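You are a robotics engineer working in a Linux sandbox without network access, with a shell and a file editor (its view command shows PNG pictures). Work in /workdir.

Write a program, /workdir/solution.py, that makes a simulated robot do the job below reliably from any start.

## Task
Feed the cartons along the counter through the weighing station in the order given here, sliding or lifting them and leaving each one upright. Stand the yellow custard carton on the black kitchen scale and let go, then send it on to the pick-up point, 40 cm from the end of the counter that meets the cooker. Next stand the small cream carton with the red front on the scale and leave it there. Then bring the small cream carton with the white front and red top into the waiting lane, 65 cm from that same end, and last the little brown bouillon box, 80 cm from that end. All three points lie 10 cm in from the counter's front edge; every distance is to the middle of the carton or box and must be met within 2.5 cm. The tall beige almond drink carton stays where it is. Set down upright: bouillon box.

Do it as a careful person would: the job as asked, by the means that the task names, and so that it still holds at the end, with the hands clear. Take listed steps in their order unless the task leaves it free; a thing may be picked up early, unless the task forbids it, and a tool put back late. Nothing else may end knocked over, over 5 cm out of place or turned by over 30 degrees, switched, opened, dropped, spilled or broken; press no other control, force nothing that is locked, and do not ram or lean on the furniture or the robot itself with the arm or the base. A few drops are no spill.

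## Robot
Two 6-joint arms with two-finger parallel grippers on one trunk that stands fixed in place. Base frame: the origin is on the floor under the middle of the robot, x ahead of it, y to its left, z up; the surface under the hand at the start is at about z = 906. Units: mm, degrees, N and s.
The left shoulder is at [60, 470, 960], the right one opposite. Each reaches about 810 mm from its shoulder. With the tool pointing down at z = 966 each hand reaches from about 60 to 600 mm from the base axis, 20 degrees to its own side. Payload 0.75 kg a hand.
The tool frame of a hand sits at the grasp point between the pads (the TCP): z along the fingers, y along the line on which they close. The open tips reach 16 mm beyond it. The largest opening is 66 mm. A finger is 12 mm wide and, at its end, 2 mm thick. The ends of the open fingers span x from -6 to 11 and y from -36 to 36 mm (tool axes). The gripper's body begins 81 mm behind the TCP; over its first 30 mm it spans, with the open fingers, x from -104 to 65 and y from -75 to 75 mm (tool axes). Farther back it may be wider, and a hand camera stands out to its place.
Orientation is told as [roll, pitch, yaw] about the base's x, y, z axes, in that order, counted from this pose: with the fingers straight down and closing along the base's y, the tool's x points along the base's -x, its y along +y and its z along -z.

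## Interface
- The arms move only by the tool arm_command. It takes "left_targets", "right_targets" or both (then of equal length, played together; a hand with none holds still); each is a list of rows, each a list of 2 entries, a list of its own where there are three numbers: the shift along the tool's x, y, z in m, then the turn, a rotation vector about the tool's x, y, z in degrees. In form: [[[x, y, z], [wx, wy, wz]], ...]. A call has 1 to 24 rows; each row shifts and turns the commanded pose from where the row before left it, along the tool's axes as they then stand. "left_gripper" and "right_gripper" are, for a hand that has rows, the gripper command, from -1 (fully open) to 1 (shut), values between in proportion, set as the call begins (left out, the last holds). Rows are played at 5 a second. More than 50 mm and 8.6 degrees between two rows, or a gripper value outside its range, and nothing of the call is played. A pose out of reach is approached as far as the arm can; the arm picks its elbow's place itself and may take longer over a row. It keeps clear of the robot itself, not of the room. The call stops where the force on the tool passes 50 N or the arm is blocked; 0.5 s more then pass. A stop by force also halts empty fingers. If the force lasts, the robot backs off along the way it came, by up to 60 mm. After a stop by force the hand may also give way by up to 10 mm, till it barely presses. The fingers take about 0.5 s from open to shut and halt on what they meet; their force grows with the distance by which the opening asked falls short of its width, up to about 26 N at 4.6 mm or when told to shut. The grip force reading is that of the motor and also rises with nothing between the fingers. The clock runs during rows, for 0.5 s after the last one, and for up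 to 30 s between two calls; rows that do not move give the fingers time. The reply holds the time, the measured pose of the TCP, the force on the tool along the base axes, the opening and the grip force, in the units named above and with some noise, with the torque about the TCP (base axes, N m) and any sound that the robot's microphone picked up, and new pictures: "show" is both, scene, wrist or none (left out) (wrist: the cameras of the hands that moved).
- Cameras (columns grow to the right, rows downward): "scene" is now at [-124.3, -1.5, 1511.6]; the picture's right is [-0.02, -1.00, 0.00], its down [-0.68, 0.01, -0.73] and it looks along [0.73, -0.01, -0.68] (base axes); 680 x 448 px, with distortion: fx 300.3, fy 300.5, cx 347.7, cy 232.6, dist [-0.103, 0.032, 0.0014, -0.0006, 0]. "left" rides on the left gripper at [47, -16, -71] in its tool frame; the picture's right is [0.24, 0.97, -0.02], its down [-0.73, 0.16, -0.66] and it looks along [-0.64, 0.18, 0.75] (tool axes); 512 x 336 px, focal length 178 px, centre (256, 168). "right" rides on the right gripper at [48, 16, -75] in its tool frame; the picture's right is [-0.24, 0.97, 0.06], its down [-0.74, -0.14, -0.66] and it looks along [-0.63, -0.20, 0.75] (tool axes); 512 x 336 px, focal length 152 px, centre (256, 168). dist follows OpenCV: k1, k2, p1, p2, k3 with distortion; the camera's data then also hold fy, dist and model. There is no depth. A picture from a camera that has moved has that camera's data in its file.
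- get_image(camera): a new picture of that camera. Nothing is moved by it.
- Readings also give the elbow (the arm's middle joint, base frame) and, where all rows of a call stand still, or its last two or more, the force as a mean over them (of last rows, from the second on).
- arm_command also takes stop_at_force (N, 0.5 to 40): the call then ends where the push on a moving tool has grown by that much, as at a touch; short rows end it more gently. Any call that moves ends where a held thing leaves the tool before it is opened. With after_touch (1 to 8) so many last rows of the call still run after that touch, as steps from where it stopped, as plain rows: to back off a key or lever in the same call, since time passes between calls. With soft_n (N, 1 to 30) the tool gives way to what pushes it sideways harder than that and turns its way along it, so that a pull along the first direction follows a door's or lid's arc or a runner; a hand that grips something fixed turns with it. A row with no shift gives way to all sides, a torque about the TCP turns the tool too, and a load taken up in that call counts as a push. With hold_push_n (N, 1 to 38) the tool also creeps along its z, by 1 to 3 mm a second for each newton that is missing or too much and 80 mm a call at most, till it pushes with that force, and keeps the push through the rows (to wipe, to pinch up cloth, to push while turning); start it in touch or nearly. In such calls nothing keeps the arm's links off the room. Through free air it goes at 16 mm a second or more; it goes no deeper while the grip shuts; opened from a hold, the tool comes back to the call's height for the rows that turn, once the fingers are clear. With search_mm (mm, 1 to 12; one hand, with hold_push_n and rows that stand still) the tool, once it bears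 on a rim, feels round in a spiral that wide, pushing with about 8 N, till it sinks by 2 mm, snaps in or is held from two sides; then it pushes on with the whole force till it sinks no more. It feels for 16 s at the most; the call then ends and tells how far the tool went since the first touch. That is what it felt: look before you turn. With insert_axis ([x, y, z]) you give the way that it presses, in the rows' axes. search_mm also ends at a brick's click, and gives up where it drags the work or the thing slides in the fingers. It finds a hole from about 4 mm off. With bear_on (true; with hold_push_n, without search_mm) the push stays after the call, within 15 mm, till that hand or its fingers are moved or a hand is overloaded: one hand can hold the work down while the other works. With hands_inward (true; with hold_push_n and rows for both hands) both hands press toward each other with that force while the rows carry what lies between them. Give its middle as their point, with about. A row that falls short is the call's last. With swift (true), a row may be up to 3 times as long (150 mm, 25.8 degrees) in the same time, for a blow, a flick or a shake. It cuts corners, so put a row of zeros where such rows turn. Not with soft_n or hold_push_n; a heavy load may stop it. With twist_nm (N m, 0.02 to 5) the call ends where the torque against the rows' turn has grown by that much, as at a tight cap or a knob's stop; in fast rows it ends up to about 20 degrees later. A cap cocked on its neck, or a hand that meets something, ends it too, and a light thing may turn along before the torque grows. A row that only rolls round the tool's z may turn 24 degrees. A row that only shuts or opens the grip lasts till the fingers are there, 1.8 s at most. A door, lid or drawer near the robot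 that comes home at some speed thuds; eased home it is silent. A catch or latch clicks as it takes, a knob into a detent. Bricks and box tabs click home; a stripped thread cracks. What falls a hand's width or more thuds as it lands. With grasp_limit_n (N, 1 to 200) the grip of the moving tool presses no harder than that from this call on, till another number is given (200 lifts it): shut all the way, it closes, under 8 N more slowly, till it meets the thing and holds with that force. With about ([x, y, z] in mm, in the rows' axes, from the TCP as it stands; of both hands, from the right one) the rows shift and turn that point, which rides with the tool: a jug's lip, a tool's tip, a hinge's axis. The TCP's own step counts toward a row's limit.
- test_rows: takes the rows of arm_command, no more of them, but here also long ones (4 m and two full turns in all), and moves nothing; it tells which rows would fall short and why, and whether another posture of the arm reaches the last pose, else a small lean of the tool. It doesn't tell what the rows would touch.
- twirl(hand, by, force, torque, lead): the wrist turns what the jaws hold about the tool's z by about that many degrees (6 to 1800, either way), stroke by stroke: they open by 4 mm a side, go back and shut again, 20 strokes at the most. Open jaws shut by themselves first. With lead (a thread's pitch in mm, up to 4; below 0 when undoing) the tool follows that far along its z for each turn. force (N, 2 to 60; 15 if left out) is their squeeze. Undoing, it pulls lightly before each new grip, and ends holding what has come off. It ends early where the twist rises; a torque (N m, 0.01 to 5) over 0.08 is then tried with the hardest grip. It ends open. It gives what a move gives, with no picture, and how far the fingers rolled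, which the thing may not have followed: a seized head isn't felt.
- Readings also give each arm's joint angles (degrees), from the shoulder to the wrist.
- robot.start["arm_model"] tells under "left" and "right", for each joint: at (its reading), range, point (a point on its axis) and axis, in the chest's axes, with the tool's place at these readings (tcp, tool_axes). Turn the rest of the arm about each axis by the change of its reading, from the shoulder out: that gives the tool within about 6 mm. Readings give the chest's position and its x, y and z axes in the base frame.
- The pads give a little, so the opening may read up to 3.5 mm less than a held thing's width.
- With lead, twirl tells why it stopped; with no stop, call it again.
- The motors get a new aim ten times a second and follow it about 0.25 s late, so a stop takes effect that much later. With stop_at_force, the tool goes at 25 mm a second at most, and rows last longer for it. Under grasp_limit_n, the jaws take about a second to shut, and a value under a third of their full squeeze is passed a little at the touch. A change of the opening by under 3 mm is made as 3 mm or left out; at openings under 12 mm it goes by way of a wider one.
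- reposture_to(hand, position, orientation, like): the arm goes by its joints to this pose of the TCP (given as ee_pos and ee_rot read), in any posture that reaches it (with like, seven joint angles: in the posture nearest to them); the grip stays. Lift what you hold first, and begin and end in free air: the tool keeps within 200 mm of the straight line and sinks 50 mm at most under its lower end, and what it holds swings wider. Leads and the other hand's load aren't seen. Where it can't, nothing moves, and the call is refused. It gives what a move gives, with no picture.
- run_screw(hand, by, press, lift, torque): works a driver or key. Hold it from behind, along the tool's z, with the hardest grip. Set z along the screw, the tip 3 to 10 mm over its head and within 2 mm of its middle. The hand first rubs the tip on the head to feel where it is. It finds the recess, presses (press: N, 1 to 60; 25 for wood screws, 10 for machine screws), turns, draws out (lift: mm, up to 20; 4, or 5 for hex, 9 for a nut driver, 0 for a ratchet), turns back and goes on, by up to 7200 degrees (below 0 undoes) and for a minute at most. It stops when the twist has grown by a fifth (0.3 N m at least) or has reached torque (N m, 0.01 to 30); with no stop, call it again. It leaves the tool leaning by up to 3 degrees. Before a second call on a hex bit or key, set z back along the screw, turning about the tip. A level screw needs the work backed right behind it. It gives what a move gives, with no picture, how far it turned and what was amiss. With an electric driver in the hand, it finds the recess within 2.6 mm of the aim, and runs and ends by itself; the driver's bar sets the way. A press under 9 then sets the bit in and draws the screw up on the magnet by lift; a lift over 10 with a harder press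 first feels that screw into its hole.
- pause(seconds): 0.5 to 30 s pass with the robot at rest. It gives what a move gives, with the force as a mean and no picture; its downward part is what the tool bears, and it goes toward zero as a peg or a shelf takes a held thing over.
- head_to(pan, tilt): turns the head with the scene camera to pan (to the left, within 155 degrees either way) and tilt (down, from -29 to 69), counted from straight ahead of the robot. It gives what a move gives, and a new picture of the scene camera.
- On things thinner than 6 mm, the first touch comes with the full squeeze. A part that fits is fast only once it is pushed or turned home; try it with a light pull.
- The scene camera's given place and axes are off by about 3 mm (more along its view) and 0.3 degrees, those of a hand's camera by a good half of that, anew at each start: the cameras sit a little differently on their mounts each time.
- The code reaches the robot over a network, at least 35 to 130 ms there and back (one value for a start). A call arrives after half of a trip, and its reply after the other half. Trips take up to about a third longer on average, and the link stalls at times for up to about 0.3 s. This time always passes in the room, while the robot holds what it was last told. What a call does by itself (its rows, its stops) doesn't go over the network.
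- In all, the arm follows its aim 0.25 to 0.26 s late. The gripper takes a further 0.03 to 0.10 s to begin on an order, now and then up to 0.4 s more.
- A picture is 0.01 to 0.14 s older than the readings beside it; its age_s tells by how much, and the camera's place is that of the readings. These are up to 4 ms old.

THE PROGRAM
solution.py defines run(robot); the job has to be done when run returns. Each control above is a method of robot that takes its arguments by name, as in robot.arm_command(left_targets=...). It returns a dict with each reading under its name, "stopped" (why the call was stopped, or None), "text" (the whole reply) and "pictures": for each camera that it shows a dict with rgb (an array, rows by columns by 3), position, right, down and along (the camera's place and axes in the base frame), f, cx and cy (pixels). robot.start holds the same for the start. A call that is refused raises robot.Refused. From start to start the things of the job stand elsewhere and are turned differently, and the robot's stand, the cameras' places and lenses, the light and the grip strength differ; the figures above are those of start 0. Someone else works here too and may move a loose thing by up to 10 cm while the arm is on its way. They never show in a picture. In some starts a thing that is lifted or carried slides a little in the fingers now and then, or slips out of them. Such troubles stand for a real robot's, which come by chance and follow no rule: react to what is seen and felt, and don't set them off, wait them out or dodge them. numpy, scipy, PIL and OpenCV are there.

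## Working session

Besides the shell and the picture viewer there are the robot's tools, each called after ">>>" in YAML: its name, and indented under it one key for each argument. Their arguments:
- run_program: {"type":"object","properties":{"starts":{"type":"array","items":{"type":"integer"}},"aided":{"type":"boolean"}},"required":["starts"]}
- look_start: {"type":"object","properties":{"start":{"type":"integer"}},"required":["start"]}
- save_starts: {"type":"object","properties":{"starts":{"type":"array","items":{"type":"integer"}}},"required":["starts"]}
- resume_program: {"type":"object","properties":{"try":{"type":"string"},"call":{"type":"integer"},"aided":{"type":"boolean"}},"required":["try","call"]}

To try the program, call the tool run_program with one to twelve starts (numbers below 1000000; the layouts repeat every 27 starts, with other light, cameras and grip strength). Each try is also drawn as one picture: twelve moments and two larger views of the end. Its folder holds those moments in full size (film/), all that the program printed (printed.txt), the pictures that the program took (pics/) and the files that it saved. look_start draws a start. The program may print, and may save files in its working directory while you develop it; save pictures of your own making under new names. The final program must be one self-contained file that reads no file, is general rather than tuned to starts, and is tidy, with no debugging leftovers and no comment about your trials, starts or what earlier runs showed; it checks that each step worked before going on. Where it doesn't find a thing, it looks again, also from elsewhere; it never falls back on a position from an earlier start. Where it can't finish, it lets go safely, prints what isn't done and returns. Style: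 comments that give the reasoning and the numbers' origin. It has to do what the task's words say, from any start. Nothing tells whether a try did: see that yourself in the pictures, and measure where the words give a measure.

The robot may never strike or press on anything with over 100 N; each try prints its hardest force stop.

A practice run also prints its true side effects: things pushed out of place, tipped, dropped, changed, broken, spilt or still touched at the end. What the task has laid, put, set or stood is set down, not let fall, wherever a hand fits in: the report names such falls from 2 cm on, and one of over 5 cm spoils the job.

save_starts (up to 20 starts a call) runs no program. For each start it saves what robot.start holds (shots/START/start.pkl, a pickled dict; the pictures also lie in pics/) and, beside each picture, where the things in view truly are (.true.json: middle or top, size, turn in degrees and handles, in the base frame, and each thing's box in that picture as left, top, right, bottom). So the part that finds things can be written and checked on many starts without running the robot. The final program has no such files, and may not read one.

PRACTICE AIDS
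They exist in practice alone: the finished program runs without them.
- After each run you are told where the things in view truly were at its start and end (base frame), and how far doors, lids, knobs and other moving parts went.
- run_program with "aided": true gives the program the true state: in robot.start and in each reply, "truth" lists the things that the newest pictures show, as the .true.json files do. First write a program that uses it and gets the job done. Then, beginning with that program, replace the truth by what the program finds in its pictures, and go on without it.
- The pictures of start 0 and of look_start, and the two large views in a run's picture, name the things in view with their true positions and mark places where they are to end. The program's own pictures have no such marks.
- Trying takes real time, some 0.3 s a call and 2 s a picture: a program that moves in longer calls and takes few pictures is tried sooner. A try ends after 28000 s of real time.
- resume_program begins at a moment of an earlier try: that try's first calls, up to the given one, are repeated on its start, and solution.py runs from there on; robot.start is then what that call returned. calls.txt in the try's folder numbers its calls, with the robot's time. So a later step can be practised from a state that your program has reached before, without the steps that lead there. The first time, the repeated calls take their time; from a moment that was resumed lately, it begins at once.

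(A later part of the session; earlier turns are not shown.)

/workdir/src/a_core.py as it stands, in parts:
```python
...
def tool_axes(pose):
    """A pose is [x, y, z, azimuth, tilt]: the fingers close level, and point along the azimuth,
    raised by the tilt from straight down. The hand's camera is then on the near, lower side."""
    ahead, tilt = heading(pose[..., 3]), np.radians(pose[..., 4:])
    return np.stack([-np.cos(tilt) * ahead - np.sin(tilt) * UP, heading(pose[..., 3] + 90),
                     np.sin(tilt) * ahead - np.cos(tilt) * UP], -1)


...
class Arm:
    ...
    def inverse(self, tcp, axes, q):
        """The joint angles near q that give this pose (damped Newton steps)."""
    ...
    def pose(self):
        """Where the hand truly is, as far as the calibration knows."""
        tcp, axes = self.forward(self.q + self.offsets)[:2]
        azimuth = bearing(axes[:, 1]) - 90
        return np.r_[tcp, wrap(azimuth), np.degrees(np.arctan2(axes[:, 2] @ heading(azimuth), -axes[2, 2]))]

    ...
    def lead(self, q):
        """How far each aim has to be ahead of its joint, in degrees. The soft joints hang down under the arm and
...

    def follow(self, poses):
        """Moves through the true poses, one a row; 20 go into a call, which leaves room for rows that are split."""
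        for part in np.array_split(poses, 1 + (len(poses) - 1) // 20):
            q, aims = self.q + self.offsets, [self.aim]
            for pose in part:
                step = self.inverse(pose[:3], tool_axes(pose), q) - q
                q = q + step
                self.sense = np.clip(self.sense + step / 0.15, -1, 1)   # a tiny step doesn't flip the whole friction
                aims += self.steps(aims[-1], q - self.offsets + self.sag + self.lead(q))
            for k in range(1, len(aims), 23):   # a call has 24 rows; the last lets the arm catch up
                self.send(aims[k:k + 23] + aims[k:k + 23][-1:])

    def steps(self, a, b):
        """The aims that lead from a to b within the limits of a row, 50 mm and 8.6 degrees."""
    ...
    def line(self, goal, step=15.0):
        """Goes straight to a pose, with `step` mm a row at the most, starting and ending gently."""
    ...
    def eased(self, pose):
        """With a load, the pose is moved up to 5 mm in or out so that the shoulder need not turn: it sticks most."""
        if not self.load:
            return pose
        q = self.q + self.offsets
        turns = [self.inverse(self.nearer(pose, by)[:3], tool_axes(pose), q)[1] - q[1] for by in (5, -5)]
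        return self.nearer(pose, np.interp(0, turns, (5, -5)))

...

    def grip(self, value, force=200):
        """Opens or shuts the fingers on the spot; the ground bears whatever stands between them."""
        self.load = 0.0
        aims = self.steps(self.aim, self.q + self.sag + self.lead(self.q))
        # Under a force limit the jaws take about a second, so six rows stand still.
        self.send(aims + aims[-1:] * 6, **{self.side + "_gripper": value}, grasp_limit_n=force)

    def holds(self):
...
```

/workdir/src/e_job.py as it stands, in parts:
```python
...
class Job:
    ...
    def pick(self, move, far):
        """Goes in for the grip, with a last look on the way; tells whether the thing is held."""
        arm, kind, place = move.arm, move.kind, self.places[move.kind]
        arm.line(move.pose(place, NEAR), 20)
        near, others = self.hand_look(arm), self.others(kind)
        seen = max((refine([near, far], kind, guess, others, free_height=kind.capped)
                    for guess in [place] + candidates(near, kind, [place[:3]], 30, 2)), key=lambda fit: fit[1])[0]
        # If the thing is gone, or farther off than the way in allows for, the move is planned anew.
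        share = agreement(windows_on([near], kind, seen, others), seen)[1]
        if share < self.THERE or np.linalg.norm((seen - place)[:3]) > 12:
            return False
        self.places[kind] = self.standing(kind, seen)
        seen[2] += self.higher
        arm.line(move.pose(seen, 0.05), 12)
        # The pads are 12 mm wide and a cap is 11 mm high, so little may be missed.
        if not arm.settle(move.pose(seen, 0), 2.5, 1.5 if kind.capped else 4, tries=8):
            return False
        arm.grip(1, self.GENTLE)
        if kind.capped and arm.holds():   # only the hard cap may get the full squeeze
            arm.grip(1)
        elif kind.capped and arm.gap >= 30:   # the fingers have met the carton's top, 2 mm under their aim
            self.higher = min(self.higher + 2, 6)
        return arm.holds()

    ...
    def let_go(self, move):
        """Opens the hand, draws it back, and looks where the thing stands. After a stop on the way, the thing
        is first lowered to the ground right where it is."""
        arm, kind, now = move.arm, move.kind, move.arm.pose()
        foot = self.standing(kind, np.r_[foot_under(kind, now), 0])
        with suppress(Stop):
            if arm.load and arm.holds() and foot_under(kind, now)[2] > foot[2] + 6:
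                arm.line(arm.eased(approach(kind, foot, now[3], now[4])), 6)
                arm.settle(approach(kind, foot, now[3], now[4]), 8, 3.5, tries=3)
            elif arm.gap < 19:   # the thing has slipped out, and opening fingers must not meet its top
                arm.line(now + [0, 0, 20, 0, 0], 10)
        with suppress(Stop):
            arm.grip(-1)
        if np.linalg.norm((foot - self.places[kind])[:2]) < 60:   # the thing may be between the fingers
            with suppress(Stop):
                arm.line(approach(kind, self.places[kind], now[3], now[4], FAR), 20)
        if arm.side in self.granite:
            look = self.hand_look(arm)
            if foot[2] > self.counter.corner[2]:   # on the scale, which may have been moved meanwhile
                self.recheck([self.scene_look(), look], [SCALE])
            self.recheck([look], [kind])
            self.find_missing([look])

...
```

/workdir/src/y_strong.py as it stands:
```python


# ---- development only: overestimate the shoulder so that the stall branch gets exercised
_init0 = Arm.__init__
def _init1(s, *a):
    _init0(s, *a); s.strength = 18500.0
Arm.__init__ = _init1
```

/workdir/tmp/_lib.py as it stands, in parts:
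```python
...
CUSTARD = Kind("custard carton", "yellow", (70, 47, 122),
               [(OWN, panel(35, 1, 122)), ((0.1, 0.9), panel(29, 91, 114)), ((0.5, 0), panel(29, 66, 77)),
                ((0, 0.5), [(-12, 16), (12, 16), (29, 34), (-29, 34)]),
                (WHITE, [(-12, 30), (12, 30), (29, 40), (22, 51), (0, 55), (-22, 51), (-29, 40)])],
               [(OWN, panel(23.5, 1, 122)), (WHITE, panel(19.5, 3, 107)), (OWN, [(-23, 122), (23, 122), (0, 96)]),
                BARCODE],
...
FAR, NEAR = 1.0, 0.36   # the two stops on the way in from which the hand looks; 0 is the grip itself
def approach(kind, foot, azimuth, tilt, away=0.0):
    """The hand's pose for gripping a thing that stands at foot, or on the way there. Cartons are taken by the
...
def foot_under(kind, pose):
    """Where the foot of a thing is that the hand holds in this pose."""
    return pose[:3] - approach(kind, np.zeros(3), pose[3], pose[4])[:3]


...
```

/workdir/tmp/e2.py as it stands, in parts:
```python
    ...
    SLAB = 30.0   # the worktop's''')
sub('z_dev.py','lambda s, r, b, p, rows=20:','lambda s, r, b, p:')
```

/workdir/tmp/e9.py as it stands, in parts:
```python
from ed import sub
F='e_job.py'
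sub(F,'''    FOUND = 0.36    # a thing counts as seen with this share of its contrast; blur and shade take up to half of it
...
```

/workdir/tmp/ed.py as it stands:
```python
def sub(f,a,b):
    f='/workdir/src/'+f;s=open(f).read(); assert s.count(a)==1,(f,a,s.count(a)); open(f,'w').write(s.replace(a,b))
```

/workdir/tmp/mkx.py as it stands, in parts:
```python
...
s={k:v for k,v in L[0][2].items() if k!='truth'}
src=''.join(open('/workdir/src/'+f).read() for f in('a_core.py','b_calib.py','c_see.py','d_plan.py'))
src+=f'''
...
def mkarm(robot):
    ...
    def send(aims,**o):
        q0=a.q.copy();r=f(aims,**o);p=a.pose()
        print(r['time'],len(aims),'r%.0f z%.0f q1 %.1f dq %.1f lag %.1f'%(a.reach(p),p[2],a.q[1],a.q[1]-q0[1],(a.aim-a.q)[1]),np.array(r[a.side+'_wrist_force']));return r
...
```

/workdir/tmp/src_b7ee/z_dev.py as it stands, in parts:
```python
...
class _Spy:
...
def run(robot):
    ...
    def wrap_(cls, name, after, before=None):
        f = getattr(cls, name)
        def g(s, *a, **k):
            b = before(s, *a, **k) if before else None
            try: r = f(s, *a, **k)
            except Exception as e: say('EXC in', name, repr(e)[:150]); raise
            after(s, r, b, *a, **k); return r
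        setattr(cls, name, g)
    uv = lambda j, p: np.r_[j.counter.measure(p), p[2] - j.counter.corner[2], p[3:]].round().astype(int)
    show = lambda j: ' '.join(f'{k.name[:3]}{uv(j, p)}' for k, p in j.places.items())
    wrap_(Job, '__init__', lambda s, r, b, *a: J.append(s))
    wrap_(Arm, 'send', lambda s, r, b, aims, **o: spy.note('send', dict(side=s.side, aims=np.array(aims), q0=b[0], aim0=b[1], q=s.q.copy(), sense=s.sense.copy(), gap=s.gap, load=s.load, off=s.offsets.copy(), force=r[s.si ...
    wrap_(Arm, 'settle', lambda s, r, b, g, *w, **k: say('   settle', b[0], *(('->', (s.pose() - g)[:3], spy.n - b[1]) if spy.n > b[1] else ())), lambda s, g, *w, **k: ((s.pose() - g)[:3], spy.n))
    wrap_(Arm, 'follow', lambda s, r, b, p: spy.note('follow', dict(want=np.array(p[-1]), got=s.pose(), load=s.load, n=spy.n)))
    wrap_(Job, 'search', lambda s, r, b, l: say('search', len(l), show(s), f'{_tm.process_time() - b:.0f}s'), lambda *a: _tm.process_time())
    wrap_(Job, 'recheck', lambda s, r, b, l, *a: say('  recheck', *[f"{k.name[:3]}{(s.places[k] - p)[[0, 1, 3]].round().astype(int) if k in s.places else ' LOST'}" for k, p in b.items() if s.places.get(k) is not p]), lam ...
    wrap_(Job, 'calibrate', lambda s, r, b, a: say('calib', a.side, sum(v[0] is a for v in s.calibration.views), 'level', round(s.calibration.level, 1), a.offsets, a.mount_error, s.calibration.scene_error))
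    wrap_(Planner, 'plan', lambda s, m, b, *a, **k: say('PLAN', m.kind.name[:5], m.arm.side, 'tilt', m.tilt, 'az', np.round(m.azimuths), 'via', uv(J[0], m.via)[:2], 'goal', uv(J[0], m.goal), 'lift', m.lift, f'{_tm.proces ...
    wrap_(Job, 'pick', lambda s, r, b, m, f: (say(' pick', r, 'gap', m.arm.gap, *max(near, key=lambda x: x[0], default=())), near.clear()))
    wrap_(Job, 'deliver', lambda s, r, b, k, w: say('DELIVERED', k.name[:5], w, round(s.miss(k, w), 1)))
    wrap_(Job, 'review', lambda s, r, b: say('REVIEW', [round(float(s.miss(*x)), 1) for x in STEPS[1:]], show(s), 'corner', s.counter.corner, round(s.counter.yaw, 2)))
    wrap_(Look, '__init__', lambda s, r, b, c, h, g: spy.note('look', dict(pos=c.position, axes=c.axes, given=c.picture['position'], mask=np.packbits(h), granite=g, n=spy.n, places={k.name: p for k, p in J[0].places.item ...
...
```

>>> resume_program:
  try: "038_start56"
  call: 78
  aided: true

```text
start 56: the program ran to its end; ended at 216 s after 13 calls; force stops 0; side effects: none; picture: runs/040_start56/film.png
truly, at the start (base frame, mm): custard carton middle [675.0, -92.0, 980.0], turned -92.0 degrees; kitchen scale pan top [693.0, 78.0, 932.0], turned -82.0 degrees; counter worktop top [632.0, -15.0, 914.0], turned -84.0 degrees; light cream carton middle [675.0, -216.0, 980.0], turned -69.0 degrees; light cream carton middle [646.0, -339.0, 980.0], turned -125.0 degrees; bouillon box middle [547.0, -410.0, 950.0], turned -84.0 degrees; lid middle [646.0, -339.0, 1045.0], turned -125.0 degrees; lid middle [675.0, -216.0, 1045.0], turned -69.0 degrees; lid middle [675.0, -92.0, 1045.0], turned -92.0 degrees; kitchen scale middle [675.0, 76.0, 923.0], turned -82.0 degrees
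truly, at the end (base frame, mm): custard carton middle [682.0, 93.0, 998.0], turned -101.0 degrees; kitchen scale pan top [693.0, 78.0, 932.0], turned -82.0 degrees; counter worktop top [632.0, -15.0, 914.0], turned -84.0 degrees; light cream carton middle [675.0, -216.0, 980.0], turned -69.0 degrees; light cream carton middle [646.0, -339.0, 980.0], turned -125.0 degrees; bouillon box middle [547.0, -410.0, 950.0], turned -84.0 degrees; lid middle [682.0, 93.0, 1063.0], turned -101.0 degrees; kitchen scale middle [675.0, 76.0, 923.0], turned -82.0 degrees; kitchen scale tare button middle [598.0, 9.0, 933.0], slid to -0.0 (shut 0.0, open 2.0); wooden spoon middle [684.0, 374.0, 1072.0], turned -123.0 degrees; turner middle [726.0, 360.0, 1082.0], turned -92.0 degrees; sponge middle [-29.0, -815.0, 930.0]; slotted spoon middle [660.0, 431.0, 1085.0], turned 162.0 degrees; mug middle [144.0, -875.0, 961.0], turned 41.0 degrees; utensil crock middle [710.0, 414.0, 994.0], turned -122.0 degrees; wooden spatula middle [704.0, 462.0, 1071.0], turned 102.0 degrees
truly, parts that move: cooker oven dial turns from 0 (shut) to 260 (open) degrees: 0 at the start, 0 to 0 on the way, 0 at the end; cooker front right knob turns from 0 (shut) to 160 (open) degrees: 0 at the start, 0 to 0 on the way, 0 at the end; blender speed dial turns from 0 (shut) to 120 (open) degrees: 0 at the start, 0 to 0 on the way, 0 at the end; top counter drawer slides from 0 (shut) to 475 (open) mm: 0 at the start, 0 to 0 on the way, 0 at the end; kitchen scale tare button slides from 0 (shut) to 2 (open) mm: -0 at the start, -0 to -0 on the way, -0 at the end
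before [ 686.    87.7 1069.4  -31.6   70.2] 25.3 [([679.0, 87.0, 999.0], 1)] [680.0, 86.0, 1064.0]
209.4 7 r733 z1067 q1 42.2 dq -0.0 lag 0.2 [ 5.5 -2.7  5.3]
opened [ 686.7   89.3 1066.9  -31.1   70.1] 65.3 [([682.0, 93.0, 998.0], 0)] [682.0, 93.0, 1063.0]
goal [ 600.8  140.1 1127.8  -31.6   58.2]
210.5 2 r731 z1065 q1 42.1 dq -0.2 lag -2.3 [ 18.3 -10.8  -1.6]
back 0.03 [ 685.2   90.3 1065.2  -31.2   69. ] 65.3 [([682.0, 93.0, 998.0], 0)] [682.0, 93.0, 1063.0]
211.7 2 r724 z1071 q1 39.9 dq -2.2 lag -2.5 [ 25.6 -17.    3.5]
back 0.10 [ 677.7   92.6 1070.7  -31.6   68.8] 65.3 [([682.0, 93.0, 998.0], 0)] [682.0, 93.0, 1063.0]
212.9 2 r712 z1080 q1 36.8 dq -3.1 lag -2.0 [ 22.7 -14.6   0.9]
back 0.20 [ 668.4  100.2 1079.8  -31.3   68. ] 65.3 [([682.0, 93.0, 998.0], 0)] [682.0, 93.0, 1063.0]
214.2 2 r699 z1089 q1 33.9 dq -2.9 lag -2.1 [ 20.9 -15.4   2.2]
back 0.35 [ 658.   108.1 1089.3  -30.9   66.1] 65.3 [([682.0, 93.0, 998.0], 0)] [682.0, 93.0, 1063.0]
215.5 3 r633 z1130 q1 21.2 dq -12.7 lag -1.7 [ 17.6 -12.5   4. ]
back 1.00 [ 599.8  139.2 1129.6  -31.8   58.3] 65.3 [([682.0, 93.0, 998.0], 0)] [682.0, 93.0, 1063.0]
```

```bash
cd /workdir && cat > tmp/body_rel2.py <<'EOF'

def run(robot):
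    a=mkarm(robot)
    def tr(tag):
        r=robot.get_image(camera='left')
        c=[t for t in r['truth'] if 'custard' in t['name']]
        l=sorted([t for t in r['truth'] if t['name']=='lid'],key=lambda t:np.linalg.norm(np.array(t['centre'])-a.pose()[:3]))
        print(tag,a.pose(),a.gap,[(t['centre'],t.get('tilt')) for t in c],l[0]['centre'] if l else None)
    tr('before'); now=a.pose(); foot=foot_under(CUSTARD,now); foot[2]=930.8
    p=a.eased(now+[0,0,3,0,0]); a.load=0
    q=a.q+a.offsets; step=a.inverse(p[:3],tool_axes(p),q)-q; print('step',step)
    a.sense=np.clip(a.sense+step/0.15,-1,1)
    aims=a.steps(a.aim,a.q+step+a.sag+a.lead(q+step))
    a.send(aims+aims[-1:]*6,left_gripper=-1); tr('opened')
    a.line(approach(CUSTARD,foot,now[3],now[4],FAR),20); tr('back')
EOF
python3 tmp/mkx.py runs/038_start56 207.1 tmp/body_rel2.py && echo ok
for d in runs/0[23]*; do [ -f $d/trace.txt ] && grep -B1 -E "DELIVERED|PLAN" $d/trace.txt | grep -E "recheck [a-z]" | awk -v d=$d '{printf "%s %s\n", d, $0}'; done | cut -c1-100 | tail -50; grep -c DELIVERED runs/0[23]*/trace.txt | awk -F: '{s+=$2} END {print s, "deliveries"}'
```

```text
ok
runs/021_start50  73   recheck red[-1  1  0]
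runs/021_start50  90   recheck whi[-1  0  1]
runs/021_start50 106   recheck bou[ 1  1 -1]
runs/021_start51  34   recheck cus[-1 -1  1]
runs/021_start51  54   recheck cus[ 1  2 -1]
runs/021_start51  73   recheck red[-3 -2  1]
runs/021_start51  87   recheck whi[ 10 -34  -2]
runs/021_start51 104   recheck whi[-2 -1 -1]
runs/021_start51 119   recheck bou[3 0 0]
runs/021_start52  19   recheck cus[0 0 0]
runs/021_start52  35   recheck cus[-2 -2 -1]
runs/021_start52  54   recheck cus[-5 -2  2]
runs/021_start52  71   recheck red[ 1  1 -1]
runs/021_start52  88   recheck whi[-2  2  1]
runs/021_start52 103   recheck bou[ 2  1 -1]
runs/022_start0  64   recheck red[ 51 -60   1]
runs/022_start0 112   recheck whi[ 71 -19 182]
runs/022_start34 115   recheck whi[ 68 -19   2]
runs/024_start56  37   recheck cus[-1  3  1]
runs/024_start57 108   recheck bou[0 3 0]
runs/024_start64  70   recheck red[ 0 -3 -2]
runs/024_start64 104   recheck bou[1 3 0]
runs/024_start67  61   recheck cus[-2  6  1]
runs/024_start67  80   recheck cus[-8 11  2]
runs/024_start67  91   recheck cus[-4  5  3]
runs/024_start67 108   recheck cus[-4  6  1]
runs/024_start67 205   recheck bou[ 3  0 -1]
runs/024_start74  58   recheck cus[13 11  1]
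runs/024_start74  75   recheck cus[ 2 -3  0]
runs/025_start58 109   recheck red[-4  1  1]
runs/025_start67  68   recheck cus[ 0  4 -2]
runs/025_start67  87   recheck cus[4 1 0]
runs/025_start67 107   recheck red[   5    2 -179]
runs/025_start67 164   recheck bou[3 0 0]
runs/025_start71  71   recheck cus[-2  4  7]
runs/025_start83  37   recheck cus[ 6  2 99]
runs/025_start83  69   recheck cus[ 0  2 -3]
runs/025_start83  89   recheck cus[ 4  4 42]
runs/025_start83 171   recheck bou[ 1 -4 -1]
runs/035_start346  94   recheck cus[ 3 -2  1]
runs/035_start346 139   recheck whi[-19  -6 -14]
runs/035_start346 179   recheck bou[ 5 -8  0]
runs/035_start353  45   recheck cus[0 3 1]
runs/035_start353 106   recheck cus[0 4 3]
runs/038_start344  66   recheck cus[   5    1 -178]
runs/038_start344 111   recheck whi[ 15 -38  -6]
runs/038_start56  82   recheck cus[ 5 15 -1]
runs/038_start56 108   recheck cus[5 7 0]
runs/038_start56 141   recheck cus[-7  1 -4]
runs/038_start56 244   recheck bou[ 0 -4  2]
188 deliveries
```

>>> resume_program:
  try: "038_start56"
  call: 78
  aided: true

```text
start 56: the program ran to its end; ended at 213 s after 5 calls; force stops 0; side effects: none; picture: runs/041_start56/film.png
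truly, at the start (base frame, mm): custard carton middle [675.0, -92.0, 980.0], turned -92.0 degrees; kitchen scale pan top [693.0, 78.0, 932.0], turned -82.0 degrees; counter worktop top [632.0, -15.0, 914.0], turned -84.0 degrees; light cream carton middle [675.0, -216.0, 980.0], turned -69.0 degrees; light cream carton middle [646.0, -339.0, 980.0], turned -125.0 degrees; bouillon box middle [547.0, -410.0, 950.0], turned -84.0 degrees; lid middle [646.0, -339.0, 1045.0], turned -125.0 degrees; lid middle [675.0, -216.0, 1045.0], turned -69.0 degrees; lid middle [675.0, -92.0, 1045.0], turned -92.0 degrees; kitchen scale middle [675.0, 76.0, 923.0], turned -82.0 degrees
truly, at the end (base frame, mm): custard carton middle [678.0, 87.0, 998.0], turned -99.0 degrees; kitchen scale pan top [693.0, 78.0, 932.0], turned -82.0 degrees; counter worktop top [632.0, -15.0, 914.0], turned -84.0 degrees; light cream carton middle [675.0, -216.0, 980.0], turned -69.0 degrees; light cream carton middle [646.0, -339.0, 980.0], turned -125.0 degrees; bouillon box middle [547.0, -410.0, 950.0], turned -84.0 degrees; lid middle [678.0, 87.0, 1063.0], turned -99.0 degrees; kitchen scale middle [675.0, 76.0, 923.0], turned -82.0 degrees; kitchen scale tare button middle [598.0, 9.0, 933.0], slid to -0.0 (shut 0.0, open 2.0); wooden spoon middle [684.0, 374.0, 1072.0], turned -123.0 degrees; turner middle [726.0, 360.0, 1082.0], turned -92.0 degrees; sponge middle [-29.0, -815.0, 930.0]; slotted spoon middle [660.0, 431.0, 1085.0], turned 162.0 degrees; mug middle [144.0, -875.0, 961.0], turned 41.0 degrees; utensil crock middle [710.0, 414.0, 994.0], turned -122.0 degrees; wooden spatula middle [704.0, 462.0, 1071.0], turned 102.0 degrees
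truly, parts that move: kitchen scale tare button slides from 0 (shut) to 2 (open) mm: -0 at the start, -0 to -0 on the way, -0 at the end
before [ 686.1   88.  1069.4  -31.6   70.2] 25.3 [([679.0, 87.0, 999.0], 1)] [680.0, 86.0, 1064.0]
step [ 0.  -0.1 -0.5 -0.3  0.5  0.1]
209.8 7 r733 z1070 q1 42.3 dq 0.0 lag -0.3 [-10.2   5.8  -2.8]
opened [ 685.8   87.9 1070.1  -31.6   69.9] 65.3 [([678.0, 87.0, 998.0], 0)] [678.0, 87.0, 1063.0]
212.6 10 r633 z1121 q1 21.4 dq -20.9 lag -1.5 [ 16.  -11.3   2.9]
back [ 601.7  142.5 1121.3  -31.1   57.6] 65.3 [([678.0, 87.0, 998.0], 0)] [678.0, 87.0, 1063.0]
```

```bash
cd /workdir && rm -f src/y_strong.py.bak && python3 - <<'EOF'
import sys; sys.path.insert(0,'tmp')
from ed import sub
sub('a_core.py','''    def follow(self, poses):
''','''    def follow(self, poses, **options):
''')
sub('a_core.py','''self.send(aims[k:k + 23] + aims[k:k + 23][-1:])''','''self.send(aims[k:k + 23] + aims[k:k + 23][-1:], **options)''')
sub('a_core.py','''    def grip(self, value, force=200):
        """Opens or shuts the fingers on the spot; the ground bears whatever stands between them."""
        self.load = 0.0
        aims = self.steps(self.aim, self.q + self.sag + self.lead(self.q))
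        # Under a force limit the jaws take about a second, so six rows stand still.
        self.send(aims + aims[-1:] * 6, **{self.side + "_gripper": value}, grasp_limit_n=force)
''','''    def shut(self, force=200):
        """Shuts the fingers on the spot. Under a force limit the jaws take about a second: seven rows stand still."""
        self.send([self.aim] * 7, grasp_limit_n=force, **{self.side + "_gripper": 1})

    def release(self, rise):
        """Opens the fingers and leaves the load to the ground, while the hand rises by so many mm."""
        pose = self.eased(self.pose() + [0, 0, rise, 0, 0])
        self.load = 0.0
        self.follow([pose] * 6, grasp_limit_n=200, **{self.side + "_gripper": -1})
''')
sub('e_job.py','arm.grip(1, self.GENTLE)','arm.shut(self.GENTLE)')
sub('e_job.py','            arm.grip(1)\n','            arm.shut()\n')
sub('e_job.py','''        with suppress(Stop):
            arm.grip(-1)
''','''        with suppress(Stop):   # the fingers' corners are 2 mm over a carton's top, and would drag it if they sank
            arm.release(3 if kind.capped else 0)
''')
sub('z_dev.py',"wrap_(Arm, 'follow', lambda s, r, b, p: spy","wrap_(Arm, 'follow', lambda s, r, b, p, **o: spy")
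EOF
grep -n "\.grip(" src/[a-e]_*.py; ./build.sh a_core.py b_calib.py c_see.py d_plan.py e_job.py && awk 'length>120' solution.py | wc -l; python3 -m pyflakes solution.py 2>&1 | head; grep -nE "open\(|pickle|truth|start [0-9]|trial|debug" solution.py; wc -l solution.py; md5sum solution.py
```

```text
0
python3.13: No module named pyflakes
1427 solution.py
b0f85375ab1cc5a59604e78f9c1e02ed  solution.py
```

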